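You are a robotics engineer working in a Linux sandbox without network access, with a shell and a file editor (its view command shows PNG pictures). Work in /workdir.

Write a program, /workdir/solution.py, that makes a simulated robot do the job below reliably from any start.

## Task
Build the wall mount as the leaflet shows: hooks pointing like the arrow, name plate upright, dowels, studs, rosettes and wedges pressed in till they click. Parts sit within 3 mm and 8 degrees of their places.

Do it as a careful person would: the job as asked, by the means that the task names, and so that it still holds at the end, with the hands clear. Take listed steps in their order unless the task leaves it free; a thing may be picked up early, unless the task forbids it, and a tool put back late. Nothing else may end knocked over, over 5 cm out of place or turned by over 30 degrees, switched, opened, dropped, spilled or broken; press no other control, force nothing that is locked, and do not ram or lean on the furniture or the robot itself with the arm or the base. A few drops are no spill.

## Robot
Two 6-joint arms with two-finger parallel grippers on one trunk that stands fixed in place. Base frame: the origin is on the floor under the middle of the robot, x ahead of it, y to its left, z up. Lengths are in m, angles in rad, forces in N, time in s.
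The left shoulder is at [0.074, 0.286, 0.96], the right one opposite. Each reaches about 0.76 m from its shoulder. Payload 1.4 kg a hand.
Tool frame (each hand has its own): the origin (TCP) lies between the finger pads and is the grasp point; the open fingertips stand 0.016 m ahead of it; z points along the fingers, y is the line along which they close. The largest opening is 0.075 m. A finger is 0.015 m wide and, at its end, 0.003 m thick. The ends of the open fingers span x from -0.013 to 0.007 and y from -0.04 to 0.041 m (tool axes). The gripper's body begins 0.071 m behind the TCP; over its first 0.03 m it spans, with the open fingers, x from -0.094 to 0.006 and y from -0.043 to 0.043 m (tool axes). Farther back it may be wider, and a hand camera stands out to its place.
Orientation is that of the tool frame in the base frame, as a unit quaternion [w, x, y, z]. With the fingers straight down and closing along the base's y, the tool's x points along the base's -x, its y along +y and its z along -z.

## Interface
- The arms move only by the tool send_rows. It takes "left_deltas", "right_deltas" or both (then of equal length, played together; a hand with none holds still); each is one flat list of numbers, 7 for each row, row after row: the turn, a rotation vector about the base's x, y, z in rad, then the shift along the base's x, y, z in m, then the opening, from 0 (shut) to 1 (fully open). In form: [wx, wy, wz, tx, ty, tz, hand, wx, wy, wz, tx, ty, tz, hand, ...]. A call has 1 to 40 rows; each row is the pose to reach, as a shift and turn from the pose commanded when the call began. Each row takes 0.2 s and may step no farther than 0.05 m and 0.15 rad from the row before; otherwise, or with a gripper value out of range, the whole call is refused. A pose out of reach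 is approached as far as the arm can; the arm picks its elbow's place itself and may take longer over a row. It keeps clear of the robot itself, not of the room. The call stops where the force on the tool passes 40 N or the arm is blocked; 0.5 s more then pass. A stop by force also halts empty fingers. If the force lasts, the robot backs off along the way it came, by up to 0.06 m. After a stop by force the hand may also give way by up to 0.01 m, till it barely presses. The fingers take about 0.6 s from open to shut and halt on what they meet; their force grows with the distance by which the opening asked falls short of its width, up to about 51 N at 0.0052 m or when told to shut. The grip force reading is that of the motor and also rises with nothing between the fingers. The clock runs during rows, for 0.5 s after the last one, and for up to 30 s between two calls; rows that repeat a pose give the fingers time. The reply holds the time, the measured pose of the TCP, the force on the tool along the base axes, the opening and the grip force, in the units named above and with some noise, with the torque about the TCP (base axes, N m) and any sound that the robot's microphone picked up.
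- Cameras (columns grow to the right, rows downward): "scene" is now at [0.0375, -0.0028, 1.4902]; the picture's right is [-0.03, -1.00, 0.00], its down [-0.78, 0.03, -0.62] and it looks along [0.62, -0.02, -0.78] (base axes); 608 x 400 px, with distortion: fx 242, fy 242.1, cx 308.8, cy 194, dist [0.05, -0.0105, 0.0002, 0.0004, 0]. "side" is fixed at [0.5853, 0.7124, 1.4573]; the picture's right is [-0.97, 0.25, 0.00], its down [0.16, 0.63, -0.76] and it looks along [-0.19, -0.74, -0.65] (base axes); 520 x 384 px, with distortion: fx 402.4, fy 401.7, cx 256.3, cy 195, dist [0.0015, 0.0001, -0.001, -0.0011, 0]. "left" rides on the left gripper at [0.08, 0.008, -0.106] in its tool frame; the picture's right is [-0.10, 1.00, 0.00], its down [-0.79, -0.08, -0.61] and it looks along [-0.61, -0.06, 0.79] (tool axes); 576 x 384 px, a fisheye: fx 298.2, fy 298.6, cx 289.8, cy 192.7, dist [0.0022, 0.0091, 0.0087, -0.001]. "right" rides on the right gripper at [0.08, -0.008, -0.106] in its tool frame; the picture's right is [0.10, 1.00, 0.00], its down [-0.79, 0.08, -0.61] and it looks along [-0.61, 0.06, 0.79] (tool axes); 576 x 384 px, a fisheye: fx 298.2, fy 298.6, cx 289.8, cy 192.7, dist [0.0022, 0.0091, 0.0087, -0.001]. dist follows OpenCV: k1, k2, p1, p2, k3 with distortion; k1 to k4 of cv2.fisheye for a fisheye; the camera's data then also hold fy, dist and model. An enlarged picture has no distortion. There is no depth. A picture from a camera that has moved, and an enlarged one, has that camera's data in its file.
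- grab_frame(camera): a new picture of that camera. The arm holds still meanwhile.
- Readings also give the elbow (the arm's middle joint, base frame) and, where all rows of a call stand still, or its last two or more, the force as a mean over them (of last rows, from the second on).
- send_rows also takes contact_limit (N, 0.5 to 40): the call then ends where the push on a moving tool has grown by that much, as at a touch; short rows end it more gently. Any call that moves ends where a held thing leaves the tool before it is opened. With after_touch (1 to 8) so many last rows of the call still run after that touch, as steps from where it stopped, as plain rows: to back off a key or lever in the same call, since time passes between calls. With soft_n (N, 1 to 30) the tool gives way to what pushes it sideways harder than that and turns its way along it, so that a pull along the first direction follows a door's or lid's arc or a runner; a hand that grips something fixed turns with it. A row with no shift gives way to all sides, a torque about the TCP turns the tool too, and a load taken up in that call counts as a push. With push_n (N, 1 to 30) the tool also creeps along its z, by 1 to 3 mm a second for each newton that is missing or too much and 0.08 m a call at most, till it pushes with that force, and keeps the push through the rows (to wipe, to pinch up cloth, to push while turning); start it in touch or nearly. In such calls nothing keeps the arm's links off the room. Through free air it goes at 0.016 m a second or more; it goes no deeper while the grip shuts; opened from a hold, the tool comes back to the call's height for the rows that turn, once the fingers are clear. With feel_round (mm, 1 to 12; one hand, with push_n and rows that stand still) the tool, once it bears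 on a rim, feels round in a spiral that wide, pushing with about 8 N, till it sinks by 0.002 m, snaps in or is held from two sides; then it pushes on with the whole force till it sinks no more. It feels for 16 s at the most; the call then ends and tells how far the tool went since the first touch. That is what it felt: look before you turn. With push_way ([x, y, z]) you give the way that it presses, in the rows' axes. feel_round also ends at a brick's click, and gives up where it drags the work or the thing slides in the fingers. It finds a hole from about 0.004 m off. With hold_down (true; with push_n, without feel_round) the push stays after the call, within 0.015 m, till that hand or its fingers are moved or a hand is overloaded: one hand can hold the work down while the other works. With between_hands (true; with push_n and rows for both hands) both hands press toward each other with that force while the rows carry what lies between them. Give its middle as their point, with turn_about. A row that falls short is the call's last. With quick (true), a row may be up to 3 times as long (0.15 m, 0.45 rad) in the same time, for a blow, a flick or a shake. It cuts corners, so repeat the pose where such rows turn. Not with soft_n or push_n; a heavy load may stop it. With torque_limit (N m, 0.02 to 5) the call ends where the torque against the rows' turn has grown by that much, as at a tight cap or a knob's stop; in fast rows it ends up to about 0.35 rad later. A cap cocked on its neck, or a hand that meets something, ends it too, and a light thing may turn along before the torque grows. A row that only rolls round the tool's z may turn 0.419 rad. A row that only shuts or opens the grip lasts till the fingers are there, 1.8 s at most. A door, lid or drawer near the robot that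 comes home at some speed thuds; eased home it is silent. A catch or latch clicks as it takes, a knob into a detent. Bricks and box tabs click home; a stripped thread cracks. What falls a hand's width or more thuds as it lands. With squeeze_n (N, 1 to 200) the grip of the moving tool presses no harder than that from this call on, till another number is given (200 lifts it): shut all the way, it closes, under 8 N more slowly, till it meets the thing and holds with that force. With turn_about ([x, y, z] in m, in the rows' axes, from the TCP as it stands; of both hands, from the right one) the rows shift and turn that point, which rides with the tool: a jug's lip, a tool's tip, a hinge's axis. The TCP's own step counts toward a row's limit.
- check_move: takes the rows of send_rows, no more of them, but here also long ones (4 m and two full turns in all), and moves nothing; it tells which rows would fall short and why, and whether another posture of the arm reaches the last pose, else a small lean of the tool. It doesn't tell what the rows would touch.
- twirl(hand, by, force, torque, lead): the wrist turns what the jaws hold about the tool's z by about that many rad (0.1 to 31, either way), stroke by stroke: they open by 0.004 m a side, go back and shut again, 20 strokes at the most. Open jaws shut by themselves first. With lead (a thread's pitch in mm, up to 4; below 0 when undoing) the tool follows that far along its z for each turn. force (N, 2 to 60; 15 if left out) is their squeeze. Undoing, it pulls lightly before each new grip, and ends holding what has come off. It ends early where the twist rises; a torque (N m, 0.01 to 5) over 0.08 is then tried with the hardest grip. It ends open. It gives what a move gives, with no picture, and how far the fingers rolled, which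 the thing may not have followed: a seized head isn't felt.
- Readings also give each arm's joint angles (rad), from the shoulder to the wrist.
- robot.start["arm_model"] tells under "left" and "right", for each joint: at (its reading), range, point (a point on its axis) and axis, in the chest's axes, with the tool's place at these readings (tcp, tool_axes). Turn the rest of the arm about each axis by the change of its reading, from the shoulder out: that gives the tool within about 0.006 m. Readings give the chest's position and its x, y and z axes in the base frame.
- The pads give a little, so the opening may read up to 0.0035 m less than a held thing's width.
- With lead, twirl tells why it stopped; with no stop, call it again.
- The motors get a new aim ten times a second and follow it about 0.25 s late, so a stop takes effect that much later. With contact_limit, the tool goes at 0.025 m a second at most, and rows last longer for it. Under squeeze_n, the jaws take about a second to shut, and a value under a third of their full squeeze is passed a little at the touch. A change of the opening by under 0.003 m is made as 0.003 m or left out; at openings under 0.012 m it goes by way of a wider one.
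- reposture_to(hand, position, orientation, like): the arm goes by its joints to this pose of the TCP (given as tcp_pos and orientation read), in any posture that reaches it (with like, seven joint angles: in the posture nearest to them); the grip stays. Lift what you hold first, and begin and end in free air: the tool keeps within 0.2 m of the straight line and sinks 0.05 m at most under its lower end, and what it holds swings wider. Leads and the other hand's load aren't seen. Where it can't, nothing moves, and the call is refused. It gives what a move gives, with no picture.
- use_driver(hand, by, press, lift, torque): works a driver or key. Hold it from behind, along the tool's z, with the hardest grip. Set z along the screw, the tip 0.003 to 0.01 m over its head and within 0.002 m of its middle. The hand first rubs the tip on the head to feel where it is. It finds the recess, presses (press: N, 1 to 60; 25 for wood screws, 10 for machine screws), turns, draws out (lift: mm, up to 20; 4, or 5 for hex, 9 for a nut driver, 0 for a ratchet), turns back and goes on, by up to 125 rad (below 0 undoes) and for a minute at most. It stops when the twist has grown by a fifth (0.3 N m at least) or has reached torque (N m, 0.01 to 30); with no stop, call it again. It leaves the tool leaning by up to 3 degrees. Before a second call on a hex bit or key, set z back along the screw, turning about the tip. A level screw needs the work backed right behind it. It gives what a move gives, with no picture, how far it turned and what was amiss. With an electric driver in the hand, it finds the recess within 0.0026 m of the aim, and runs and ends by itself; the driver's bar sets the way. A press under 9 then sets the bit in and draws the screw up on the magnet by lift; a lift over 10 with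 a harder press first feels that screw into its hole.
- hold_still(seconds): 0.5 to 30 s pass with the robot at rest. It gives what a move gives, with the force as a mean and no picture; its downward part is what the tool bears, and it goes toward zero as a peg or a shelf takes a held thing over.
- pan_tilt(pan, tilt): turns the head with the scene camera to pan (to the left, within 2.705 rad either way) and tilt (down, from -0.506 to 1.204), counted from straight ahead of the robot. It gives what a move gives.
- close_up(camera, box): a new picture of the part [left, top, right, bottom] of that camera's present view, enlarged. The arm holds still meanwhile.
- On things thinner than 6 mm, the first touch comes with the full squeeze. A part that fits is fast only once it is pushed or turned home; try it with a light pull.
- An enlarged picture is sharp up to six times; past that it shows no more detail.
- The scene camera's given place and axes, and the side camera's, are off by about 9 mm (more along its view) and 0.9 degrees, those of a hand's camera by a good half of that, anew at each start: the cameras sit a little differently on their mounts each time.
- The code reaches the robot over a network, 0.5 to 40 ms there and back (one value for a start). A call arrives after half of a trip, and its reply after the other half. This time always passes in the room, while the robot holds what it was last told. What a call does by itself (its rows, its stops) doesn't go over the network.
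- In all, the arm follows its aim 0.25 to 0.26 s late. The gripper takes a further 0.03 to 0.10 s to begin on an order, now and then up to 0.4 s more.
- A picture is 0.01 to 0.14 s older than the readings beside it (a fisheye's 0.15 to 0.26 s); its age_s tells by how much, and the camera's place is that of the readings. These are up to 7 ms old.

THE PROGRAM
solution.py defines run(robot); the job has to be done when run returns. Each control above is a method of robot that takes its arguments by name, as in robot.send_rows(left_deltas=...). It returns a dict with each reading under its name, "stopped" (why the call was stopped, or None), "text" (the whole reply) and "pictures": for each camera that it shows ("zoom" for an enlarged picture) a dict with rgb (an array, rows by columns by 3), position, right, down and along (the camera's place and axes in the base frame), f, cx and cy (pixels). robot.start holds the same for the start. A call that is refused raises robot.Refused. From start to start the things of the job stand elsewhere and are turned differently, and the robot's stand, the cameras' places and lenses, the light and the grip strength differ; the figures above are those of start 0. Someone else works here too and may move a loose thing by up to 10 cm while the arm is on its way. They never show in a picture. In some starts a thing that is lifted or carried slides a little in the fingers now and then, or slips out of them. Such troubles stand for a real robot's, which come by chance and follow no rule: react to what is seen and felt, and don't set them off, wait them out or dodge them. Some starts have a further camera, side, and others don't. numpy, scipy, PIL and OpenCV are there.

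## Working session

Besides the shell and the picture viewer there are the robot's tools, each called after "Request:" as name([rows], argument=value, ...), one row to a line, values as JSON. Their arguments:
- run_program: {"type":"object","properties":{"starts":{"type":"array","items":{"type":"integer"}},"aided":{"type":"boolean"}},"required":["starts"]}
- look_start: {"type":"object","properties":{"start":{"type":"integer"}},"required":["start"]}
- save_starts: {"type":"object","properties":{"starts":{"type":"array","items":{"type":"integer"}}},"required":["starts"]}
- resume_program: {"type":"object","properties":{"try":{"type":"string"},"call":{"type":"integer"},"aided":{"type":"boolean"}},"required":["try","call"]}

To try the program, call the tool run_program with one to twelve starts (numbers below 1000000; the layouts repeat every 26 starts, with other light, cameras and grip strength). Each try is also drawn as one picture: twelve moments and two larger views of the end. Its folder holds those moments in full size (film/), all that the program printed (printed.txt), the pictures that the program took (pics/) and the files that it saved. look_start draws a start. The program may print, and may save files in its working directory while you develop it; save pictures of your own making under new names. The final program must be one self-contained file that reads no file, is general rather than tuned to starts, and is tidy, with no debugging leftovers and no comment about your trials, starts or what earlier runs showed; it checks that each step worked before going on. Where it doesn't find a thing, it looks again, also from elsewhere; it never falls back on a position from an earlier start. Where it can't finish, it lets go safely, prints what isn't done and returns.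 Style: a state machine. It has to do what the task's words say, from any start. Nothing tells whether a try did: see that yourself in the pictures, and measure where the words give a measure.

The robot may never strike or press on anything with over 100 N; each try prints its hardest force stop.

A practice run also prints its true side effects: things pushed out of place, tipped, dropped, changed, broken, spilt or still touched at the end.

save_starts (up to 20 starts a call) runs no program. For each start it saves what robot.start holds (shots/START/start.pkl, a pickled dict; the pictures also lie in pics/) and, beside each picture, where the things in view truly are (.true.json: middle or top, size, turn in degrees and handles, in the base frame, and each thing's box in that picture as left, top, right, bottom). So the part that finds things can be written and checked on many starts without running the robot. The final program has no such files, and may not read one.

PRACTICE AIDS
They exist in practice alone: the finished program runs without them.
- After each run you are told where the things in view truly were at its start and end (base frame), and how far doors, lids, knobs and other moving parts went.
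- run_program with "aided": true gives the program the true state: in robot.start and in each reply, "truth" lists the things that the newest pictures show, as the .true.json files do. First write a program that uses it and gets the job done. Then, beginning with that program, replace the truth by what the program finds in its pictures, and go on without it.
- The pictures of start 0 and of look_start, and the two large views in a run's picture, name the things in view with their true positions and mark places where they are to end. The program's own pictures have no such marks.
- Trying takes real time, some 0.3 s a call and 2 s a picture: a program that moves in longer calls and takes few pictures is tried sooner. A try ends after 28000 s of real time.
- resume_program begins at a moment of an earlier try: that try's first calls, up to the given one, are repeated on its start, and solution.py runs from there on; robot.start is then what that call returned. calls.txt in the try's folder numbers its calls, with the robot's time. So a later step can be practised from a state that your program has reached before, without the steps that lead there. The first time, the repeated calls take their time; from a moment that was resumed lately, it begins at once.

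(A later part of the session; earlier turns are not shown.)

```bash
cd /workdir && cat src/70_job.py
```

```text
# ---------------------------------------------------------------- the job

State = enum.Enum("State", "PREPARE SURVEY CALIBRATE PLAN SEARCH EXAMINE APPROACH GRASP CARRY ALIGN ENTER PUSH RELEASE "
                           "CHECK PRESS DRAG RECOVER FINISH")
# Tool poses of the left hand from which its camera sees the tray: place, yaw and tilt in degrees.
CALIBRATION_POSES = [((-0.1, 0.1, 0.17), 0, 35), ((-0.08, 0.12, 0.15), -80, 10), ((-0.12, 0, 0.16), -30, 20),
                     ((-0.1, 0.25, 0.15), 60, 15), ((-0.05, 0.3, 0.14), 0, 30)]
SEARCH_POSES = [((-0.02, 0.1, 0.2), 0, 0), ((0, 0.36, 0.2), 0, 0), ((0.1, 0.3, 0.2), 0, 15),
                ((-0.1, 0.2, 0.2), -80, 0), ((-0.1, 0.45, 0.2), 60, 0)]
# How far along the line of sight, where the camera is least sure, a part is aimed off at each try to enter.
ENTRY_OFFSETS = np.array([0, 1, -1, 2, -2]) * MM
MOST_SETBACKS = 60


class Job:
    """The state machine. Each state is a method that returns the next state; whatever goes wrong leads to RECOVER."""

    def __init__(self, robot):
        self.rig = Rig(robot)
        self.bench = None
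        self.arm = self.part = self.transfer = self.target = self.held = None
        self.setbacks = 0.0
        self.tries = Counter()

    def run(self):
        state = State.PREPARE
        state = resumed(self, state)  # dev
        while state:
            log("==", state.name, self.part and self.part.kind.name, "%.0f s, cpu %.0f, %d MB" % (time.time() - STARTED, time.process_time(), __import__("resource").getrusage(0).ru_maxrss / 1000))  # dev
            checkpoint(self, state)  # dev
            try:
                state = getattr(self, state.name.lower())()
            except Exception as trouble:
                self.note(f"{state.name.lower()}: {trouble}")
                if not isinstance(trouble, Trouble): log("CRASH", __import__("traceback").format_exc())  # dev
                state = None if state is State.FINISH else State.RECOVER if self.bench else State.FINISH
            if state and self.setbacks > MOST_SETBACKS + (0 if self.held is None else 5):
                state = State.FINISH

    def note(self, setback):
        print(setback)
        self.setbacks += 1

    # ------------------------------------------------------------ looking

    def look(self, pressing=False):
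        held = [] if self.held is None else [(self.part.kind.shape, self.held)]
        return self.rig.look(self.arm, self.bench.things(self.part if held else None), held, pressing)

    def fingers_in(self, view):
        """The gripper's shape and pose in a view of the hand's camera."""
        return gripper_shape(round(self.arm.gap / MM)), view.pose @ inverse(self.arm.mount)

    def hiding(self, view, part):
        """What may hide a part in a view of the hand's camera: the fingers, the tray, and other parts."""
        near = [other for other in self.bench.parts if other is not part
                and np.linalg.norm(other.middle - view.eye) < np.linalg.norm(part.middle - view.eye) + 0.1]
        return [self.fingers_in(view), (TRAY, np.eye(4)), *shapes_of(near)]

    def shows(self, view, part):
        return share_shown(view, part.kind.shape, part.pose, self.hiding(view, part)) > 0.35

    def refit(self, part, wide, earlier=()):
        """Finds a part that stands by itself anew in a view of the hand's camera. Returns whether it is there."""
        close, others = self.rig.look_closely(self.arm, wide, part), self.hiding(wide, part)
        support, T = fit_at_rest(part, close, others, earlier)
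        log("refit", part.kind.name, short(difference(T, part.pose)), support, "at", (T[:3, 3] / MM).round(1))  # dev
        snap("refit", close, [(part.kind.shape, T)], others=others)  # dev
        if support < (0.35 if earlier else max(0.48 - 0.04 * self.bench.doubted(part.kind), 0.33)):
            return False
        part.pose, part.seen_closely, part.doubtful = T, True, False
        return True

    def look_at_held(self, pressing=False):
        """Finds the part in the fingers anew, unless other parts hide it, and sets its pose. Returns the wide view."""
        if abs(self.held_width() - self.transfer.width) > 3 * MM:
            raise Trouble(f"the fingers are {self.arm.gap / MM:.1f} mm apart, which is not the part's width")
        view, part = self.look(pressing), self.part
        shape, tool, others = part.kind.shape, self.fingers_in(view)[1], self.hiding(view, part)
        part.pose = tool @ self.held
        shown = share_shown(view, shape, part.pose, others) / (share_shown(view, shape, part.pose, others[:2]) + 0.01)
        if shown < 0.48:
            log("held hidden", shown, "at", (part.pose[:3, 3] / MM).round(1))  # dev
            return view
        close = self.rig.look_closely(self.arm, view, part)
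        support, T = fit_in_fingers(close, shape, part.pose, tool, others, 0.05 + 0.3 * (1 - shown))
        log("held", short(difference(inverse(tool) @ T, self.held)), support, shown, "at", (T[:3, 3] / MM).round(1), "axis", (T[:2, 2] / DEG).round(1))  # dev
        snap("held", close, [(part.kind.shape, T)], others=others)  # dev
        if support > 0.35:
            part.pose, self.held = T, inverse(tool) @ T
        elif not pressing:
            raise Trouble(f"the {part.kind.name} does not show in the fingers as it should")
        return view

    def held_width(self):
        return self.arm.gap + 1.5 * MM

    def look_from(self, arm, place, yaw, tilt):
        """Takes the arm to a pose that is given for the left hand. Returns its camera's view, or None."""
        self.take(arm)
        arm.opening = 1.0
        T = tool_pose(np.multiply(place, (1, arm.side, 1)), yaw * DEG * arm.side, tilt * DEG)
        self.rig.travel(arm, arm.within_reach(T), self.bench.relief())
        if not arm.mount_known:
            self.rig.find_fingers(arm)
        return self.look() if arm.mount_known else None

    def take_stock(self, view, around, reach, hints=()):
        """Takes stock of the parts within that distance of a point, by a view of the hand's camera."""
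        flat = mosaic([view], *(around[:2, None] + (-reach, reach)), grain=0.5 * MM)
        self.bench.take_stock(flat, [self.fingers_in(view)], hints)

    def look_around(self, view):
        """Looks for the part in the rest of this view, since it is not where it was taken to be."""
        part, bench = self.part, self.bench
        self.note(f"The {part.kind.name} is not where it was taken to be.")
        bench.parts.remove(part)
        bench.doubts.append(part)
        missing = bench.missing(part.kind)
        self.take_stock(view, part.middle, 0.16, [part.middle])
        return State.PLAN if bench.missing(part.kind) < missing else State.SURVEY

    def check_guides(self, view):
        """Makes sure that the parts through and along which the held one is to go are in their places."""
        for guide in self.bench.guides_of(self.target.place):
            if self.shows(view, guide):
                T, weights = fit_pose([view], guide.kind.shape, guide.pose, likely_moves(1 * MM, 1e-5, 1e-4, 1 * DEG),
                                      self.hiding(view, guide), (4 * MM, 2 * MM, 0.8 * MM))
                log("guide", guide.kind.name, short(difference(T, guide.place.pose)), len(weights), weights.mean())  # dev
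                if weights.mean() > 0.25:
                    guide.pose = guide.pose if guide.kind is HOOK else T
                elif not self.tries[guide, self.target.place]:
                    self.tries[guide, self.target.place] += 1
                    raise Trouble(f"the {guide.kind.name} does not show in its place")

    # ------------------------------------------------------------ moving

    def take(self, arm):
        """Makes this the working arm, with the other one out of its way."""
        self.arm = arm
        for other in self.rig.arms:
            if other is not arm:
                self.rig.park(other, self.bench.relief)

    def goal(self):
        """The pose in which the held part is to be let go."""
        place = self.target.place
        return nudged(self.target.pose, self.bench.play_at(place)) if place else self.target.pose

    def over_mouth(self, height):
        """The held part's pose at that height over the one in which it begins to enter."""
        goal, place = self.goal(), self.target.place
        if place:
            return shifted(goal, place.mouth(height)[:3, 3] - self.target.pose[:3, 3])
        depth = -self.bench.relief(self.part).grown(2).clearance(apply(goal, self.part.kind.shape.skin))
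        return shifted(goal, EZ * (max(depth, 0) + height))

    def choose_release(self, places):
        """Plans anew where to let go of the part as it now lies in the fingers."""
        target = plan_release(self.transfer, self.held, places, self.bench.surroundings(self.part))
        if target is None:
            raise Trouble(f"there is no room to put the {self.part.kind.name} down as it is held")
        self.target = target
        self.setbacks += 0.25
        log("release at", self.target.pose[:3, 3] / MM, lean(self.target.tool), bool(self.target.place))  # dev
        return State.CARRY

    def press_down(self, tool, clicks):
        for force in (17, 24, 30) if clicks else (2,):
            self.rig.bear(self.arm, tool, force)
            if self.rig.clicked:
                break

    def let_go(self, play):
        """Opens the fingers and draws them back from the part."""
        self.held = None
        self.rig.glide(self.arm, self.arm.tool @ pose(-EZ * self.transfer.retreat), wait=2,
                       opening=min((self.transfer.width + 2 * play) / FULL_GAP, 1.0))

    def set_down(self):
        """Lowers what the hand holds till it meets something, and lets it go."""
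        arm = self.arm
        room = self.bench.relief(self.part).clearance(apply(arm.tool, hand_points(arm.gap)))
        self.rig.glide(arm, shifted(arm.aim, -EZ * max(room - 2 * MM, 0)), stride=3 * MM, contact_limit=8)
        self.let_go(4 * MM)

    def hover(self, arm, gap, goal):
        """Brings the fingers, with that gap, to a pose just over a part, steering by the camera."""
        self.take(arm)
        arm.opening = gap / FULL_GAP
        self.rig.travel(arm, arm.raised(goal, goal[2, 3] + 0.025), self.bench.relief())
        self.look()
        for _ in range(3):
            if self.rig.creep(arm, goal, EZ * 8 * MM, contact_limit=15):
                raise Trouble(f"the fingers met something above the {self.part.kind.name}")
            self.look()
            arm.lag = np.clip(difference(arm.aim, arm.tool), -MOST_LAG, MOST_LAG)
            log("miss", short(difference(arm.tool, goal)))  # dev
            if np.linalg.norm((arm.tool - goal)[:2, 3]) < 0.8 * MM:
                break
        self.rig.clicked = False

    def clicked_into(self, place):
        return place and place.clicks and self.rig.clicked

    def after_push(self):
        """A click tells that the part is home; without one, it takes a look."""
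        if not self.clicked_into(self.part.place):
            return State.CHECK
        self.part.pose, self.part.home = self.part.place.pose, True
        log("placed", self.part.kind.name, "clicked")  # dev
        return State.SURVEY

    # ------------------------------------------------------------ states

    def prepare(self):
        """Finds the tray and the leaflet with the head camera."""
        if self.bench is None:
            for arm in self.rig.arms:
                self.rig.follow(arm, [arm.parked])
        for pan, tilt in ((0.0, 1.0), (0.1, 0.9), (-0.1, 1.1)):
            self.rig.call("pan_tilt", pan=pan, tilt=tilt)
            if self.rig.find_tray():
                self.bench = Bench(self.rig.arms[0].base, find_leaflet(self.rig.head), self.bench and self.bench.parts)
                return State.SURVEY
        raise Trouble("the tray is not to be seen")

    def survey(self):
        """Takes stock of the parts with the head camera."""
        self.part = None
        self.take(None)
        view = self.rig.overview()
        if view is None:
            self.note("The tray is not where it was seen.")
            return State.PREPARE
        self.bench.take_stock(view)
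        return State.PLAN if all(arm.calibrated for arm in self.rig.arms) else State.CALIBRATE

    def calibrate(self):
        """Learns how each arm's readings err, from views of the tray."""
        for arm in self.rig.arms:
            for lookout in CALIBRATION_POSES * 2:
                if not arm.calibrated:
                    self.look_from(arm, *lookout)
            if not arm.calibrated:
                raise Trouble(f"the {arm.hand} hand's camera does not find the tray or the fingers")
        return State.PLAN

    def plan(self):
        """Chooses the part to be dealt with next, and what to do with it."""
        bench, places = self.bench, self.bench.open_places()
        self.transfer = None
        self.part = next((part for part in bench.parts if part.doubtful), None)
        if self.part:
            return State.EXAMINE
        bench.settle()
        self.part = next((part for part in bench.parts if part.place and not part.home), None)
        if self.part:
            return State.PRESS
        if places and give_up(self, places[0].kind): return State.PLAN  # dev
        if not places:
            return State.FINISH
        if not bench.loose(places[0].kind):
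            return State.SEARCH
        self.transfer = bench.next_transfer(places, self.rig.arms)
        if self.transfer is None:
            self.part = min(bench.loose(places[0].kind), key=lambda part: part.seen_closely)
            return State.DRAG if self.part.seen_closely else State.EXAMINE
        self.part, self.target = self.transfer.part, self.transfer.target
        self.part.pose = self.transfer.source.pose
        self.setbacks += 0 if self.target.place else 0.25
        log("plan", self.transfer.arm.hand, self.transfer.cost, "width", self.transfer.width / MM, *[(lean(s.tool), s.play / MM, (s.pose[:3, 3] / MM).round(1)) for s in (self.transfer.source, self.target)], "grip", (inverse(self.part.pose) @ self.transfer.source.tool)[:3, 3] / MM)  # dev
        return State.APPROACH

    def search(self):
        """Looks for a missing part with a hand's camera, from another pose each time."""
        kind = self.bench.open_places()[0].kind
        sweep, turn = divmod(self.tries["search", kind], len(SEARCH_POSES))
        self.tries["search", kind] += 1
        if sweep == 4:
            self.note(f"No loose {kind.name} is to be seen.")
            return State.FINISH
        view = self.look_from(self.rig.arms[sweep % 2], *SEARCH_POSES[turn])
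        self.take_stock(view, self.arm.tool[:3, 3], 0.25)
        return State.SURVEY if turn == len(SEARCH_POSES) - 1 else State.PLAN

    def examine(self):
        """Takes a hand's camera to where it sees the part well."""
        self.tries["examine", self.part] += 1
        self.setbacks += 0.25
        found = plan_look(self.part, self.rig.arms, self.bench.surroundings())
        if found is None or self.tries["examine", self.part] > 8:
            self.part.seen_closely, self.part.doubtful = True, False
            return State.PLAN
        arm, tool = found
        log("examine", arm.hand, lean(tool), tool[:3, 3] / MM)  # dev
        self.take(arm)
        arm.opening = 1.0
        self.rig.travel(arm, tool, self.bench.relief())
        return State.CHECK

    def approach(self):
        """Comes down to the part in two steps, and finds it anew at each."""
        arm, part, source = self.transfer.arm, self.part, self.transfer.source
        self.take(arm)
        behind = inverse(source.pose) @ source.tool @ pose(-EZ * self.transfer.retreat)
        arm.opening = min((self.transfer.width + 2 * source.play) / FULL_GAP, 1.0)
        T = part.pose @ behind
        self.rig.travel(arm, arm.raised(T, T[2, 3] + 0.05), self.bench.relief())
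        view = self.look()
        if not self.shows(view, part):
            if not part.seen_closely:
                return State.EXAMINE
        elif not self.refit(part, view):
            return self.look_around(view)
        if self.bench.place_taken_by(part):
            return State.CHECK
        far, turn = apart(part.pose, source.pose)
        if far > 4 * MM or turn > 8 * DEG:
            self.setbacks += 0.25
            return State.PLAN
        T = part.pose
        if self.rig.glide(arm, T @ behind, contact_limit=20):
            raise Trouble("the hand met something above the part")
        near = self.look()
        if self.shows(near, part) and not self.refit(part, near, [view]):
            return self.look_around(near)
        if apart(part.pose, T)[0] > 4 * MM:
            raise Trouble(f"the {part.kind.name} has moved")
        return State.GRASP

    def grasp(self):
        """Brings the fingers round the part, shuts them, and looks how it lies between them."""
        arm, part = self.arm, self.part
        grip = inverse(self.transfer.source.pose) @ self.transfer.source.tool
        goal = part.pose @ grip
        for attempt in range(3):
            if self.rig.creep(arm, goal, -goal[:3, 2] * 7 * MM if attempt else None, contact_limit=15):
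                raise Trouble(f"the fingers met something beside the {part.kind.name}")
            self.look()
            miss = apart(arm.tool, goal)[0]
            log("miss", short(difference(arm.tool, goal)))  # dev
            if miss < 1.4 * MM:
                break
            arm.lag = np.clip(difference(arm.aim, arm.tool), -3 * MM, 3 * MM)
        if miss > 3 * MM:
            raise Trouble(f"the fingers stay {miss / MM:.0f} mm short of their place on the {part.kind.name}")
        self.rig.set_gap(arm, 0)
        if abs(self.held_width() - self.transfer.width) > 3 * MM:
            self.let_go(self.transfer.source.play)
            part.doubtful = True
            raise Trouble(f"the fingers did not shut on the {part.kind.name} as planned")
        self.held = pinched(inverse(arm.tool) @ part.pose, grip)
        self.tries["recover"] = 0
        self.look_at_held(pressing=True)
        return State.CARRY

    def carry(self):
        """Takes the part over its target, high enough for the camera to see it past the other parts."""
        arm, relief, skin = self.arm, self.bench.relief(self.part), self.part.kind.shape.skin
        poses = shifted(self.over_mouth(14 * MM), np.outer(np.arange(4) * 15 * MM, EZ))
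        tools = poses @ inverse(self.held)
        sights = [relief.openness(tool[None, :3] @ CAMERA, apply(T, skin[::7]))[0] for T, tool in zip(poses, tools)]
        best = (np.minimum(sights, 0.85) - (arm.margin(tools) < 0.05)).argmax()
        DROP[0] = True  # dev
        self.rig.travel(arm, tools[best], relief, apply(self.held, skin[::len(skin) // 300 + 1]),
                        leaving=[arm.raised(arm.tool, arm.tool[2, 3] + 0.022)])
        self.tries["enter"] = 0
        return State.ALIGN

    def align(self):
        """Brings the part down to just over its mouth, steering by the camera."""
        arm, place = self.arm, self.target.place
        sideways = np.cross(EZ, unit(arm.tool[:3, 3] - arm.shoulder))
        back = EZ * 8 * MM + sideways * np.copysign(3 * MM, -sideways[0])
        for attempt in range(7):
            view = self.look_at_held()
            far, turn = apart(self.target.pose @ inverse(self.held), self.target.tool)
            if far > 3.5 * MM or turn > 4 * DEG:
                return self.choose_release(self.bench.open_places() if place else [])
            if place and attempt < 2:
                self.check_guides(view)
            sight = unit((self.part.middle - view.eye) * (1, 1, 0))
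            goal = shifted(self.over_mouth(3 * MM), sight * ENTRY_OFFSETS[self.tries["enter"]])
            miss = difference(self.part.pose, goal)
            log("miss", short(miss))  # dev
            if attempt == 6 or attempt and fits_mouth(self.part.kind, miss, (0.85 + 0.15 * attempt) * (1 if place else 2)):
                break
            if attempt:
                arm.lag = np.clip(arm.lag + 0.8 * (difference(arm.aim, arm.tool) - arm.lag), -MOST_LAG, MOST_LAG)
            if self.rig.creep(arm, goal @ inverse(self.held), back, contact_limit=12):
                raise Trouble(f"the hand or the {self.part.kind.name} met something on the way down")
        arm.lag = difference(arm.aim, arm.tool)
        self.rig.clicked = False
        return State.ENTER

    def enter(self):
        """Lowers the part gently as far as it goes without a push, and looks whether it went in."""
        arm, part, place = self.arm, self.part, self.target.place
        rim = place.last_rim if place else self.over_mouth(0)[2, 3]
        low = max(self.goal()[2, 3], place.pose[2, 3] + 4 * MM if place and place.clicks else -1)
        if rim - low < 3 * MM:
            return State.PUSH
        self.rig.glide(arm, shifted(arm.aim, EZ * (low - MM - part.pose[2, 3])), stride=1.5 * MM, contact_limit=12)
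        self.look_at_held(pressing=True)
        if part.pose[2, 3] < rim - 2.2 * MM:
            return State.PUSH
        log("BLOCKED")  # dev
        self.rig.glide(arm, shifted(arm.tool, EZ * (self.over_mouth(10 * MM) - part.pose)[2, 3]), stride=3 * MM)
        self.tries["enter"] += 1
        if self.tries["enter"] == len(ENTRY_OFFSETS):
            raise Trouble(f"the {part.kind.name} does not go in")
        return State.ALIGN

    def push(self):
        """Takes the part all the way down, harder each time until it clicks."""
        place, goal = self.target.place, self.goal()
        clicks = place and place.clicks and goal[2, 3] < place.pose[2, 3] + MM
        self.press_down(goal @ inverse(self.held), clicks)
        if not self.clicked_into(place):
            self.look_at_held(pressing=True)
            if not clicks and self.part.pose[2, 3] > goal[2, 3] + 3 * MM:
                raise Trouble(f"the {self.part.kind.name} stops short")
        return State.RELEASE

    def release(self):
        self.let_go(self.target.play)
        self.part.place = self.target.place
        if self.part.place:
            self.part.pose = self.part.place.nearest(self.part.pose)
        return self.after_push()

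    def check(self):
        """Looks how the part has come to rest."""
        part = self.part
        view = self.look()
        if not self.shows(view, part):
            self.bench.failures.append(self.arm.tool)
            return State.EXAMINE
        untouched = part.doubtful
        if not self.refit(part, view):
            return self.look_around(view)
        place = part.place or self.bench.place_taken_by(part)
        if place and place.takes(part.pose):
            part.place, part.pose = place, place.nearest(part.pose)
            down = part.pose[2, 3] < place.pose[2, 3] + 1.5 * MM
            part.home = down and (not place.clicks or self.tries["press", place] >= 2)
            log("placed", part.kind.name, short(difference(part.pose, place.pose)), "home", part.home)  # dev
        elif place:
            self.note(f"The {part.kind.name} is off its place.")
            part.place, part.home = None, False
        return State.PLAN if untouched or part.place and not part.home else State.SURVEY

    def press(self):
        """Presses a part home with a fingertip."""
        part, place = self.part, self.part.place
        self.tries["press", place] += 1
        gap, proud = 8 * MM * (part.kind is WEDGE), max(part.pose[2, 3] - place.pose[2, 3], 0)
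        top = apply(part.pose, EZ * part.kind.shape.corners[:, 2].max()) - EZ * proud
        found = plan_touch(top, gap, self.rig.arms, self.bench.surroundings(part))
        if found is None or self.tries["press", place] > 6:
            self.note(f"The {part.kind.name} cannot be pressed home.")
            return State.FINISH
        arm, down = found
        log("press", arm.hand, lean(down), down[:3, 3] / MM)  # dev
        self.hover(arm, gap, shifted(down, EZ * (proud + 3 * MM)))
        self.press_down(down, True)
        self.rig.glide(arm, shifted(down, EZ * (proud + 0.03)))
        return self.after_push()

    def drag(self):
        """Draws a part that no hand can take as it lies into the open, with a fingertip."""
        self.note(f"No hand can take the {self.part.kind.name} as it lies.")
        self.tries["drag"] += 1
        found = plan_drag(self.part, self.rig.arms, self.bench.surroundings(self.part))
        if found is None or self.tries["drag"] > 8:
            return State.FINISH
        arm, down, stroke = found
        log("drag", arm.hand, lean(down), down[:3, 3] / MM, stroke / MM)  # dev
        self.hover(arm, 0.0, shifted(down, EZ * 3 * MM))
        self.rig.bear(arm, down, 4, stroke)
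        self.rig.glide(arm, shifted(down, stroke + EZ * 0.03))
        self.part.seen_closely = False
        return State.SURVEY

    def recover(self):
        """Finds a safe way to be rid of what the hand holds, and goes back to looking."""
        arm, part = self.arm, self.part
        if arm and part:
            self.bench.failures.append(arm.tool)
        if self.held is None:
            return State.SURVEY
        self.tries["recover"] += 1
        for guide in self.bench.guides_of(self.target.place) if self.target.place else ():
            guide.doubtful = True
        self.rig.set_gap(arm, 0)
        if arm.gap < 2 * MM:
            print(f"The {part.kind.name} has left the fingers.")
            self.held, part.pose, part.seen_closely = None, self.transfer.source.pose, False
            self.bench.failures.append(self.transfer.source.tool)
            return State.SURVEY
        self.transfer = self.transfer._replace(width=self.held_width())
        if self.tries["recover"] < 3:
            return self.choose_release([])
        part.seen_closely = False
        self.set_down()
        return State.SURVEY

    def finish(self):
        """Tells what is left undone, and takes the hands away."""
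        parts = self.bench.parts if self.bench else []
        left = Counter(place.kind.name for place in PLACES if not any(p.place is place and p.home for p in parts))
        inspect(self)  # dev
        print("Not done: " + ", ".join(f"{count} x {name}" for name, count in left.items()) if left else "Done.")
        if self.held is not None:
            self.set_down()
        if self.bench:
            self.take(None)
        return None


def run(robot):
    Job(robot).run()
```

```bash
cd /workdir && cat src/50_arms.py src/60_rig.py src/62_holding.py
```

```text
# ---------------------------------------------------------------- arms

LOWEST = np.array([-2.583, -1.536, 0.45, -1.536, 0.035, -2.059])
HIGHEST = np.array([3.019, 2.059, 3.054, 1.536, 3.107, 2.059])
SQUARE = np.array([0, 0, np.pi / 2, np.pi / 2, np.pi / 2, 0])
FULL_GAP = 0.075
# How far each joint gives, motor and gears together, for each newton metre.
GIVE = np.array([0.136, 0.176, 0.26, 0.45, 0.9, 0.136]) * DEG
MOST_LAG = np.repeat([6 * MM, 1.5 * DEG], 3)


def turns_about(axis, angles):
    cross = np.cross(np.eye(3), axis)
    angles = np.asarray(angles)[..., None, None]
    return np.eye(3) + np.sin(angles) * cross + (1 - np.cos(angles)) * (cross @ cross)


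class Linkage:
    """The drawn geometry of one arm, in the base frame. Poses and joint angles may come in stacks."""

    def __init__(self, side):
        self.side = side
        self.axes = np.array([-EZ * side, EY, EY, EY, EX * side, EZ * side])
        self.points = np.array([(x, 0.3 * side, z) for x, z in (
            (0.06, 0.96), (0.08, 0.96), (0.08, 1.224), (0.325, 1.284), (0.325, 1.21), (0.325, 1.21))])
        self.tool = tool_pose((0.281, 0.3 * side, 1.0437))

    def chain(self, q):
        """The joints' axes and places, and the tool's pose."""
        T = np.broadcast_to(np.eye(4), q.shape[:-1] + (4, 4))
        axes, points = [], []
        for k, (axis, point) in enumerate(zip(self.axes, self.points)):
            axes.append(T[..., :3, :3] @ axis)
            points.append(T[..., :3, :3] @ point + T[..., :3, 3])
            R = turns_about(axis, q[..., k] - SQUARE[k])
            T = T @ pose(point - R @ point, R)
        return np.stack(axes, -2), np.stack(points, -2), T @ self.tool

    def joints(self, T):
        """The joint angles for a tool pose; the elbow comes out straight where the pose is too far."""
        x, z = T[..., :3, 0], T[..., :3, 2]
        wrist = T[..., :3, :] @ WRIST - self.points[0]
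        outward = unit(wrist * (1, 1, 0))
        pitch = np.arctan2((z * outward).sum(-1), -z[..., 2])
        far = (wrist * outward).sum(-1) - 0.02 - 0.074 * np.sin(pitch)
        high = wrist[..., 2] + 0.074 * np.cos(pitch)
        upper, lower = 0.264, np.hypot(0.245, 0.06)
        bend = np.arccos(np.clip((far ** 2 + high ** 2 - upper ** 2 - lower ** 2) / (2 * upper * lower), -1, 1))
        shoulder = np.pi / 2 - np.arctan2(high, far) - np.arctan2(lower * np.sin(bend), upper + lower * np.cos(bend))
        elbow = bend + np.arctan2(0.06, 0.245)
        back = -np.cos(pitch)[..., None] * outward - np.sin(pitch)[..., None] * EZ
        swing = np.arcsin(np.clip((z * np.cross(EZ, outward)).sum(-1), -1, 1))
        roll = np.arctan2((x * np.cross(z, back)).sum(-1), (x * back).sum(-1))
        return np.stack([-self.side * np.arctan2(outward[..., 1], outward[..., 0]), shoulder, elbow,
                         np.pi - pitch - shoulder - elbow, np.pi / 2 + self.side * swing, -self.side * roll], -1)

    def loads(self, q):
        """The torques with which the arm's weight bears on its joints."""
        axes, points, tool = self.chain(q)
        weights = [(1, 1.3, points[..., 1:3, :].mean(-2)), (2, 1.0, points[..., 2:4, :].mean(-2)),
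                   (3, 0.5, points[..., 3, :]), (4, 0.4, points[..., 4, :]),
                   (5, 0.7, tool[..., :3, :] @ np.array([-0.044, 0, -0.1, 1]))]
        return sum((np.cross(centre[..., None, :] - points, -9.8 * mass * EZ) * axes).sum(-1) * (np.arange(6) <= link)
                   for link, mass, centre in weights)


class Arm:
    """One arm, with what its camera has shown about the errors of its readings.

    The errors are the joints' zeros, the joints' give under load, and a shift and turn of the arm's foot.
    """
    USUAL = np.r_[np.zeros(6), (0, 0.04, 0.05, 0.25, 0.8, 0), np.zeros(3), (0, -1, 0)] * DEG
    SPREAD = np.r_[np.array([1, 1, 1, 2.5, 2, 2.5, 0.001, 0.02, 0.04, 0.12, 0.25, 0.001]) * DEG, np.full(3, 0.012),
                   np.array([0.2, 0.4, 0.3]) * DEG]

    def __init__(self, hand):
        self.hand = hand
        self.side = 1 if hand == "left" else -1
        self.linkage = Linkage(self.side)
        self.errors = self.USUAL.copy()
        self.base = np.eye(4)
        self.mount, self.mount_known = np.eye(4), False
        self.sightings = []
        self.offset = self.lag = np.zeros(6)
        self.opening = 1.0
        self.commanded = self.read = self.q = self.gap = None

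    def take_readings(self, reply):
        w, *vector = reply[self.hand + "_orientation"]
        self.read = pose(reply[self.hand + "_tcp_pos"], Rotation.from_quat([*vector, w]).as_matrix())
        self.q = self.linkage.joints(self.read)
        self.gap = reply[self.hand + "_finger_gap"]

    def pose_at(self, q, errors=None):
        """Where the tool is in the work frame when the joints read q."""
        errors = self.errors if errors is None else errors
        true = q + errors[:6] + errors[6:12] * self.linkage.loads(q)
        return nudged(self.base, errors[12:], self.shoulder) @ self.linkage.chain(true)[2]

    @property
    def tool(self):
        """Where the tool is now, with the offset that the last look has shown."""
        return nudged(self.pose_at(self.q), self.offset)

    @property
    def aim(self):
        """Where the tool would be if the joints had reached their command."""
        return nudged(self.pose_at(self.linkage.joints(self.commanded)), self.offset)

    @property
    def calibrated(self):
        return len(self.sightings) >= 5

    @property
    def shoulder(self):
        return apply(self.base, self.linkage.points[0])

    @property
    def parked(self):
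        """The readings at which the arm leaves the table to the other arm and to the head camera."""
        return self.linkage.joints(tool_pose((0.2, 0.43 * self.side, 1.04), 0.5 * self.side, 0.25))

    def straight(self, A, B, stride):
        """The readings along a straight line of the tool."""
        far, turn = apart(A, B)
        shares = np.linspace(0, 1, int(max(far / stride, turn / 0.1)) + 2)[1:]
        return list(self.joints_for(np.array([nudged(between(A, B, share), -self.offset) for share in shares])))

    def raised(self, T, height):
        """T raised to a height, and moved to or from the shoulder as far as it takes to stay in reach."""
        return T if T[2, 3] >= height else self.within_reach(shifted(T, EZ * (height - T[2, 3])))

    def within_reach(self, T):
        inward = unit((self.shoulder - T[:3, 3]) * (1, 1, 0))
        poses = shifted(T, np.outer(np.outer(np.arange(60) * 5 * MM, (1, -1)), inward))
        return poses[(self.margin(poses) > 0.05).argmax()]

    def unloaded(self, T):
        """The readings at which the tool would be at T if the joints didn't give."""
        return self.linkage.joints(inverse(nudged(self.base, self.errors[12:], self.shoulder)) @ T) - self.errors[:6]

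    def joints_for(self, T):
        """The readings at which the tool is at T."""
        q = self.unloaded(T)
        return q - self.errors[6:12] * self.linkage.loads(q)

    def bearing(self, q, force):
        """The command with which the tool stays where the readings q put it, while it presses down with that force."""
        axes, points, tool = self.linkage.chain(q)
        torques = -force * np.cross(axes, apply(tool, EZ * TIP) - points)[:, 2]
        return q + torques * GIVE

    def margin(self, T):
        """The angle that is left to the nearest joint limit or to the wall with the tool at T; below zero out of reach."""
        q = self.unloaded(T)
        return np.minimum(np.minimum(q - LOWEST, HIGHEST - q).min(-1), (T[..., 1, :] @ WRIST - WALL - 0.09) * 4)

    def make_up(self, goal, share):
        """Lets the next moves make up for that share of how far the tool has missed this goal."""
        self.lag = np.clip(difference(self.aim, between(goal, self.tool, share)), -MOST_LAG, MOST_LAG)

    def run_up(self, goal, relief, cloud):
        """A shift up and aside from a goal that keeps a cloud of the tool's points clear of the relief, and from which
        each of the big joints has some way to go, so that none of them sticks."""
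        shifts = np.vstack([drum(0, 0, 5 * MM, [8 * MM]), EZ * 8 * MM])
        turns = np.abs(self.joints_for(shifted(goal, shifts)) - self.joints_for(goal))[:, :3].min(1)
        return shifts[(turns + 10 * np.minimum(relief.clearance(apply(shifted(goal, shifts), cloud)) - 3 * MM, 0)).argmax()]

    def learn(self, tool):
        """Takes in that the tool has just been seen at this pose."""
        self.sightings.append((self.q, inverse(self.base) @ tool))
        q, seen = map(np.array, zip(*self.sightings[:10], *self.sightings[10:][-70:]))
        noise = np.repeat([0.7 * MM, 0.15 * DEG], 3)

        def misfit(x):
            off = difference(self.base @ seen, self.pose_at(q, self.USUAL + x * self.SPREAD)) / noise
            return np.r_[(off / (1 + (off / 3) ** 2) ** 0.25).ravel(), x]

        start = (self.errors - self.USUAL) / self.SPREAD
        self.errors = self.USUAL + least_squares(misfit, start, max_nfev=8).x * self.SPREAD
# ---------------------------------------------------------------- the robot's controls

class Trouble(Exception):
    """A step did not go as planned; the message tells what was seen or felt."""


class Rig:
    """Moves the arms and takes pictures, in the work frame."""

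    def __init__(self, robot):
        self.robot = robot
        self.arms = [Arm(hand) for hand in HANDS]
        self.reply = robot.start
        self.head = None
        self.clicked = False
        for arm in self.arms:
            if "left_tcp_pos" not in robot.start: continue  # dev
            arm.take_readings(robot.start)
            arm.commanded = arm.read

    def call(self, control, **arguments):
        self.reply = getattr(self.robot, control)(**arguments)
        for arm in self.arms:
            if arm.hand + "_tcp_pos" in self.reply:
                arm.take_readings(self.reply)
        sounds = " ".join(line for line in self.reply["text"].splitlines() if line.startswith("heard"))
        self.clicked |= "snap" in sounds or "click" in sounds
        trace(control, arguments, self)  # dev
        return self.reply

    def send(self, arm, poses, opening=None, **options):
        """Runs through commanded poses of the base frame, one a row. Returns why it stopped, or None."""
        arm.opening = arm.opening if opening is None else opening
        if inject(self, arm, poses): return "the held thing left the tool"  # dev
        for first in range(0, len(poses), 40):
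            batch = np.array(poses[first:first + 40])
            steps = difference(batch, arm.commanded)
            rows = np.c_[steps[:, 3:], steps[:, :3], np.full(len(steps), arm.opening)]
            stopped = self.call("send_rows", **{arm.hand + "_deltas": rows.ravel().tolist()}, **options)["stopped"]
            arm.commanded = arm.read if stopped else batch[-1]
            log("     lag", short(difference(batch[-1], arm.read)))  # dev
            if stopped:
                return stopped
        return None

    def follow(self, arm, path, stride=0.04, rest=0, wait=0, **options):
        """Runs through a list of joint readings, in rows of about that length, with still rows before and after."""
        poses, last = [arm.commanded] * wait, arm.linkage.joints(arm.commanded)
        for q in path:
            fine = arm.linkage.chain(np.linspace(last, q, 9))[2]
            far, turn = apart(fine[1:], fine[:-1])
            count = int(np.ceil(8 * max(far.max() / stride, turn.max() / min(stride * 5, 0.14), 1e-3)))
            poses += list(arm.linkage.chain(np.linspace(last, q, count + 1)[1:])[2])
            last = q
        return self.send(arm, poses + poses[-1:] * rest, **options)

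    def glide(self, arm, *poses, stride=0.01, rest=2, **options):
        """Moves the tool through these poses in straight lines. Returns why it stopped, or None."""
        path = [q for A, B in zip((arm.aim, *poses), poses) for q in arm.straight(A, B, stride)]
        return self.follow(arm, path, rest=rest, **options)

    def creep(self, arm, goal, back=None, **options):
        """Eases the tool in to a goal, after backing off from it by that shift. The joints then lag much alike each time."""
        goal = nudged(goal, arm.lag)
        starts = [arm.aim] if back is None else [shifted(goal, back)] * 2
        far = apart(starts[0], goal)[0]
        steps = [between(goal, starts[0], left / far) for left in np.array([8, 5.5, 3.5, 2, 1, 0.4]) * MM if left < far]
        return self.glide(arm, *starts[1:], *starts[1:], *steps, goal, **options)

    def bear(self, arm, goal, force, stroke=np.zeros(3)):
        """Takes the tool to a goal, presses straight down there with that force through a stroke, and eases off again."""
        goal = nudged(goal, arm.lag)
        path, along = arm.straight(arm.aim, goal, 2 * MM), arm.straight(goal, shifted(goal, stroke), 3 * MM)
        rising, falling = ((0.2, 0.4, 0.6, 0.75, 0.9, 1), (1, 0.6, 0.2, 0)) if force > 8 else ((0.5, 1), (0,))
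        path += [arm.bearing(path[-1], force * share) for share in rising] + [arm.bearing(q, force) for q in along]
        path += [arm.bearing(along[-1], force * share) for share in falling]
        self.follow(arm, path, rest=2, contact_limit=min(force + 14, 36))

    def travel(self, arm, goal, relief, load=None, room=0.015, leaving=()):
        """Moves the tool through the leaving poses, then over the relief to the goal; load lists what it holds."""
        cloud = np.vstack([hand_points(arm.gap), *([] if load is None else [load])])
        arm.commanded = between(arm.commanded, arm.read, 0.3 if apart(arm.commanded, arm.read)[0] < 4 * MM else 1)
        relief = relief.grown(8)
        poses = [arm.aim, *leaving]
        for height in np.arange(0.03, 0.32, 0.01):
            ends = arm.raised(poses[-1], height), arm.raised(goal, height)
            tools = arm.pose_at(np.linspace(*arm.joints_for(np.array(ends)), 50))
            if min(relief.clearance(points).min() for points in (apply(tools, cloud), wrist_points(tools))) > room:
                break
        path = [q for A, B in zip(poses, poses[1:]) for q in arm.straight(A, B, 0.01)]
        path += arm.straight(poses[-1], ends[0], 0.02) + [arm.joints_for(ends[0]), arm.joints_for(ends[1])]
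        arm.offset = arm.lag = np.zeros(6)
        path += [path[-1]] + arm.straight(ends[1], goal, 0.02)
        stopped = self.follow(arm, path, rest=2)
        if stopped or apart(arm.tool, goal)[0] > 0.012:
            raise Trouble(f"the {arm.hand} hand did not get through: {stopped or 'it fell short'}")

    def park(self, arm, relief_of):
        if np.abs(arm.q - arm.parked).max() > 0.05:
            self.travel(arm, arm.pose_at(arm.parked), relief_of(), room=0.03)

    def set_gap(self, arm, gap, **options):
        self.send(arm, [arm.commanded] * 2, opening=min(gap / FULL_GAP, 1.0), **options)

    def picture(self, camera, box=None):
        if box is None:
            return View(self.call("grab_frame", camera=camera)["pictures"][camera])
        return View(self.call("close_up", camera=camera, box=[int(v) for v in box])["pictures"]["zoom"])

    def close_up(self, camera, wide, points, least):
        """An enlarged picture of these points of a wide one, no smaller than so many of its pixels."""
        pixels = wide.project(points)
        low, high = pixels.min(0), pixels.max(0)
        half = np.minimum(np.maximum((high - low) / 2, least / 2), wide.size / 2)
        middle = np.clip((low + high) / 2, half, wide.size - half)
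        view = self.picture(camera, np.r_[middle - half, middle + half])
        view.pose = wide.pose
        return view

    def look_closely(self, arm, wide, part):
        """A close-up of a part from where the hand's camera took this wide picture; that one itself for a long part."""
        shape = part.kind.shape
        if shape.size > 0.1:
            return wide
        view = self.close_up(arm.hand, wide, apply(part.pose, shape.middle + (shape.corners - shape.middle) * 1.5), 64)
        view.faint = 0.07
        return view

    def find_tray(self):
        """Sets the work frame by the head camera. Returns whether the tray was found."""
        wide = self.picture("scene")
        wide.pose = inverse(flat_pose(0.52, 0, 0.751)) @ wide.told
        likeness, seen = tray_likeness(wide), wide.pose
        tries = [flat_pose(x, y, 0, yaw) @ seen for x in np.arange(-0.2, 0.2, 0.02)
                 for y in np.arange(-0.24, 0.25, 0.02) for yaw in np.arange(-3, 4) * 5 * DEG]
        wide.pose = max(tries, key=likeness)
        likeness, seen = tray_likeness(wide), wide.pose
        step, _ = search(lambda x: likeness(nudged(seen, x, np.zeros(3))), np.repeat([0.012, 0.02], 3))
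        wide.pose = nudged(seen, step, np.zeros(3))
        locate_camera([wide], TRAY, reaches=(4, 2))
        views = [self.close_up("scene", wide, box_corners(MAT[:2], y, [0]), 60) for y in ((-0.42, 0), (0, 0.42))]
        _, weights = locate_camera(views, TRAY, reaches=(8, 4, 2))
        base = views[0].pose @ inverse(views[0].told)
        wide.pose = base @ wide.told
        self.head = wide
        origin = inverse(base)[:3, 3]
        for arm in self.arms:
            arm.base = inverse(flat_pose(*origin, -yaw_of(base)))
        log("tray", origin, yaw_of(base) / DEG, weights.mean())  # dev
        return weights.mean() > 0.4

    def find_fingers(self, arm):
        """Measures how the hand's camera sits, if the fingers show well enough."""
        views, gaps = [self.picture(arm.hand)], [arm.gap]
        for gap in (0.055, 0.03):
            self.set_gap(arm, gap)
            views.append(self.picture(arm.hand, (190, 125, 390, 258)))
            gaps.append(arm.gap)
        self.set_gap(arm, FULL_GAP)
        for view in views:
            view.pose = inverse(arm.read) @ view.told
        arm.mount, support = find_mount(views, gaps)
        log("mount", arm.hand, difference(arm.mount, inverse(arm.read) @ views[0].told) * 1000, support)  # dev
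        arm.mount_known = support > 0.45

    def overview(self):
        """A view straight down on the table, joined from enlarged pictures of the head camera; None without the tray."""
        boxes = [box_corners((-0.24, 0.2), (y - 0.165, y + 0.165), [0]) for y in (-0.39, -0.13, 0.13, 0.39)]
        views = [self.close_up("scene", self.head, box, 60) for box in boxes]
        wide = self.picture("scene")
        if not self.follow_tray(views):
            return None
        for view in [wide] + views:
            view.pose = self.head.pose
        return mosaic([wide] + views, (-0.26, 0.3), (-0.62, 0.62))

    def follow_tray(self, views):
        """Lets the work frame go along with the tray if it has slid. Returns whether these views show the tray."""
        T, weights = fit_pose(views, TRAY, np.eye(4), likely_moves(5 * MM, 1e-6, 1e-6, 1 * DEG), (), (8 * MM, 4 * MM, 2 * MM))
        far, turn = apart(T, np.eye(4))
        log("tray at", short(difference(T, np.eye(4))), weights.mean())  # dev
        if far + 0.3 * turn > 1.5 * MM and weights.mean() > 0.4:
            self.head.pose = inverse(T) @ self.head.pose
            for arm in self.arms:
                arm.base = inverse(T) @ arm.base
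        return weights.mean() > 0.3

    def look(self, arm, things=(), held=(), pressing=False):
        """A picture of the hand's camera, placed by the tray in it, or by the readings where the tray doesn't show.

        Things and held list (shape, pose) pairs that may hide the tray, the latter in the tool frame.
        """
        view = self.picture(arm.hand)
        expected = arm.tool @ arm.mount
        carried = [(gripper_shape(round(arm.gap / MM)), np.eye(4)), *held]
        known = arm.calibrated
        for rough in (False, True) if known else (True,):
            view.pose = expected
            if rough:
                likeness = tray_likeness(view, [(s, arm.tool @ T) for s, T in carried])
                spread = np.repeat([0.004, 0.015] if known else [0.012, 0.05], 3)
                view.pose = nudged(expected, search(lambda x: likeness(nudged(expected, x)), spread)[0])
            others = [*things, *((s, view.pose @ inverse(arm.mount) @ T) for s, T in carried)]
            information, weights = locate_camera([view], TRAY, others, (8, 4, 2.5), *((0.003, 0.015) if known else ()))
            seen = view.pose @ inverse(arm.mount)
            log("look", arm.hand, rough, len(weights), weights.mean(), short(difference(seen, arm.tool)))  # dev
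            if len(weights) > 60 and weights.mean() > 0.45 and (not known or apart(seen, arm.tool)[0] < 0.012):
                if not pressing:
                    if np.trace(np.linalg.inv(information + np.eye(6))[:3, :3]) < (0.7 * MM) ** 2:
                        arm.learn(seen)
                    arm.offset = difference(seen, arm.pose_at(arm.q))
                return view
            if len(weights) <= 60:
                break
        view.pose = expected
        return view
# ---------------------------------------------------------------- parts seen from near

# The reaches of a fit to a close-up, from round to round.
FINE = (2 * MM, 1 * MM, 0.5 * MM, 0.35 * MM)


def likely_moves_of(part):
    """How far a part that stands by itself is likely to be from where it was seen."""
    if part.place:
        return likely_moves(1 * MM, 2 * MM, 2 * DEG, 2 * DEG)
    level = any(abs(part.pose[2, :3] @ rest.pose[2, :3]) > 0.995 for rest in part.kind.rests[:2])
    spins = is_round(part.kind) and abs(part.pose[2, 2]) > 0.97
    return likely_moves(2 * MM, (0.3 if level else 1.5) * MM, (1 if level else 4) * DEG, 1e-4 if spins else 5 * DEG)


def fit_at_rest(part, close, others, earlier):
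    """The edges' support and the pose of a part that stands by itself, by a close-up and by earlier views."""
    kind, moves = part.kind, likely_moves_of(part)

    def fit(T):
        T, _ = fit_pose([close], kind.shape, T, moves, others, (5 * MM, 2 * MM))
        T, _ = fit_pose([*earlier, close], kind.shape, T, moves, others, FINE[1:3])
        T, weights = fit_pose([close], kind.shape, T, moves * 0.1, others, FINE[2:3])
        return Guess(weights.sum() / (len(weights) + 3), T)

    best = fit(part.pose)
    if not part.seen_closely:
        rivals = [Guess(support - 0.06, T) for support, T in map(fit, turned_over(kind, best.pose))]
        best = best_first([best, *rivals])[0]
    if kind is PLATE and abs(best.pose[2, 2]) > 0.7 and not earlier:
        T, clear = read_label(close, best.pose)
        log("label", clear, apart(T, best.pose)[1])  # dev
        best = Guess(best.score, T) if clear > 0.08 else best
    return best


def pinched(held, grip):
    """Where a part that lies between open fingers at held comes to lie when they shut on it in about that grip."""
    pad = pose(EZ * 0.01)
    return nudged(inverse(grip), difference(held @ grip @ pad, pad) * (1, 0, 1, 0, 1, 0), pad[:3, 3])


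def keeps_still(view, earlier, shape, T, fingers):
    """Whether the grain of a held part shows just where it did in an earlier picture of the hand's camera."""
    scale = view.scale_at(T[:3, 3]) * MM
    inside = cv2.erode(painted(view, *fingers, painted(view, shape, T), 0), None, iterations=int(scale) + 1) > 0
    pixels = np.stack(np.meshgrid(*map(np.arange, view.size)), -1)
    grains = []
    for light in (view.light, sample(earlier.light, (pixels - view.middle) / view.focal * earlier.focal + earlier.middle)):
        smooth = cv2.GaussianBlur(np.log(light.sum(2) + 0.02), (0, 0), max(scale * 0.7, 1), sigmaY=max(scale / 4, 0.8))
        bends = cv2.Sobel(smooth, cv2.CV_32F, 0, 2)
        grains.append(bends / np.sqrt(cv2.GaussianBlur(bends * bends, (0, 0), scale * 2) + 1e-12) * inside)
    here, *aside = ((grains[0] * np.roll(grains[1], int(by * scale), 0)).sum() / (inside.sum() + 200)
                    for by in (0, *np.outer((0.6, 1, 1.5, 2, 2.5, 3), (1, -1)).ravel()))
    return here > max(max(aside) + 0.04, 0.14)


def fit_in_fingers(view, shape, T, tool, others, slides, margin):
    """The edges' support and the pose of a held part that was last at T. If it seems to have made one of the slides
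    down the pads, or a turn between them, that has to fit better by the margin and by a toll."""
    x, y, z = tool[:3, :3].T
    across, none = unit(np.cross(y, apply(T, shape.middle) - view.eye)), np.zeros(3)
    moves = np.array([(*across * 1.2 * MM, *none), (*np.cross(y, across) * 0.35 * MM, *none), (*y * 0.7 * MM, *none),
                      (*none, *y * 0.8 * DEG), (*none, *x * 2 * DEG), (*none, *z * 1 * DEG)])

    def telling(line):
        """How much each point tells of a move between the pads."""
        return 1 - 0.6 * (line.out @ y) ** 2

    def fit(start, reaches):
        U, _ = fit_pose([view], shape, start, moves, others, reaches, 0.05 * MM + shape.rounding * 0.3)
        line = outline(view, shape, U, others)
        if len(line.points) < 8:
            return Guess(0.0, start)
        match = EdgeMatch(view, line, max(2.0, 0.8 * MM * view.scale_at(U[:3, 3])))
        weights = match.nearest(np.zeros(len(line.points)), 0.4)[1]
        return Guess(0.3 + telling(line) @ (weights - 0.3) / max(telling(line).sum(), total), U)

    total = telling(outline(view, shape, T, others)).sum()
    near = fit(T, FINE)
    if near.score > (0.7 if slides else 0.42):
        return near
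    down, pad = unit(y * y[2] - EZ), apply(tool, EZ * 0.01)
    rough = []
    for slide, angle in itertools.product((0, *slides), (0, 4, -4, 9, -9, 15, -15)):
        if slide * angle == 0 or near.score < 0.4:
            toll = margin + 0.012 * abs(slide) + (0.15 if angle else 0.03)
            score, U = fit(nudged(T, np.r_[down * slide * MM, y * angle * DEG], pad), FINE[:2])
            rough.append((score - toll, toll, U))
    finer = [(toll, fit(U, FINE[2:])) for _, toll, U in sorted(rough, key=lambda entry: -entry[0])[:4]]
    log("  slid?", slides[:1], short(difference(near.pose, T)), near.score, *[(short(difference(g.pose, T)), round(float(g.score - t), 2)) for t, g in finer[:1]])  # dev
    return max([(0, near), *finer], key=lambda entry: entry[1].score - entry[0])[1]


def fits_mouth(kind, miss, slack):
    """Whether a part that is off by this shift and turn will go into its place."""
    x, y, _, roll, pitch, yaw = np.abs(miss) / slack
    along, across, length = {HOOK: (1.5, 0.4, 12), BATTEN: (0.9, 1.0, 79), PLATE: (0.7, 0.7, 31),
                             WEDGE: (0.7, 1.0, 0)}.get(kind, (0.7, 0.7, 0))
    return x < along * MM and y + length * MM * yaw < across * MM and max(roll, pitch) < 1.5 * DEG
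```

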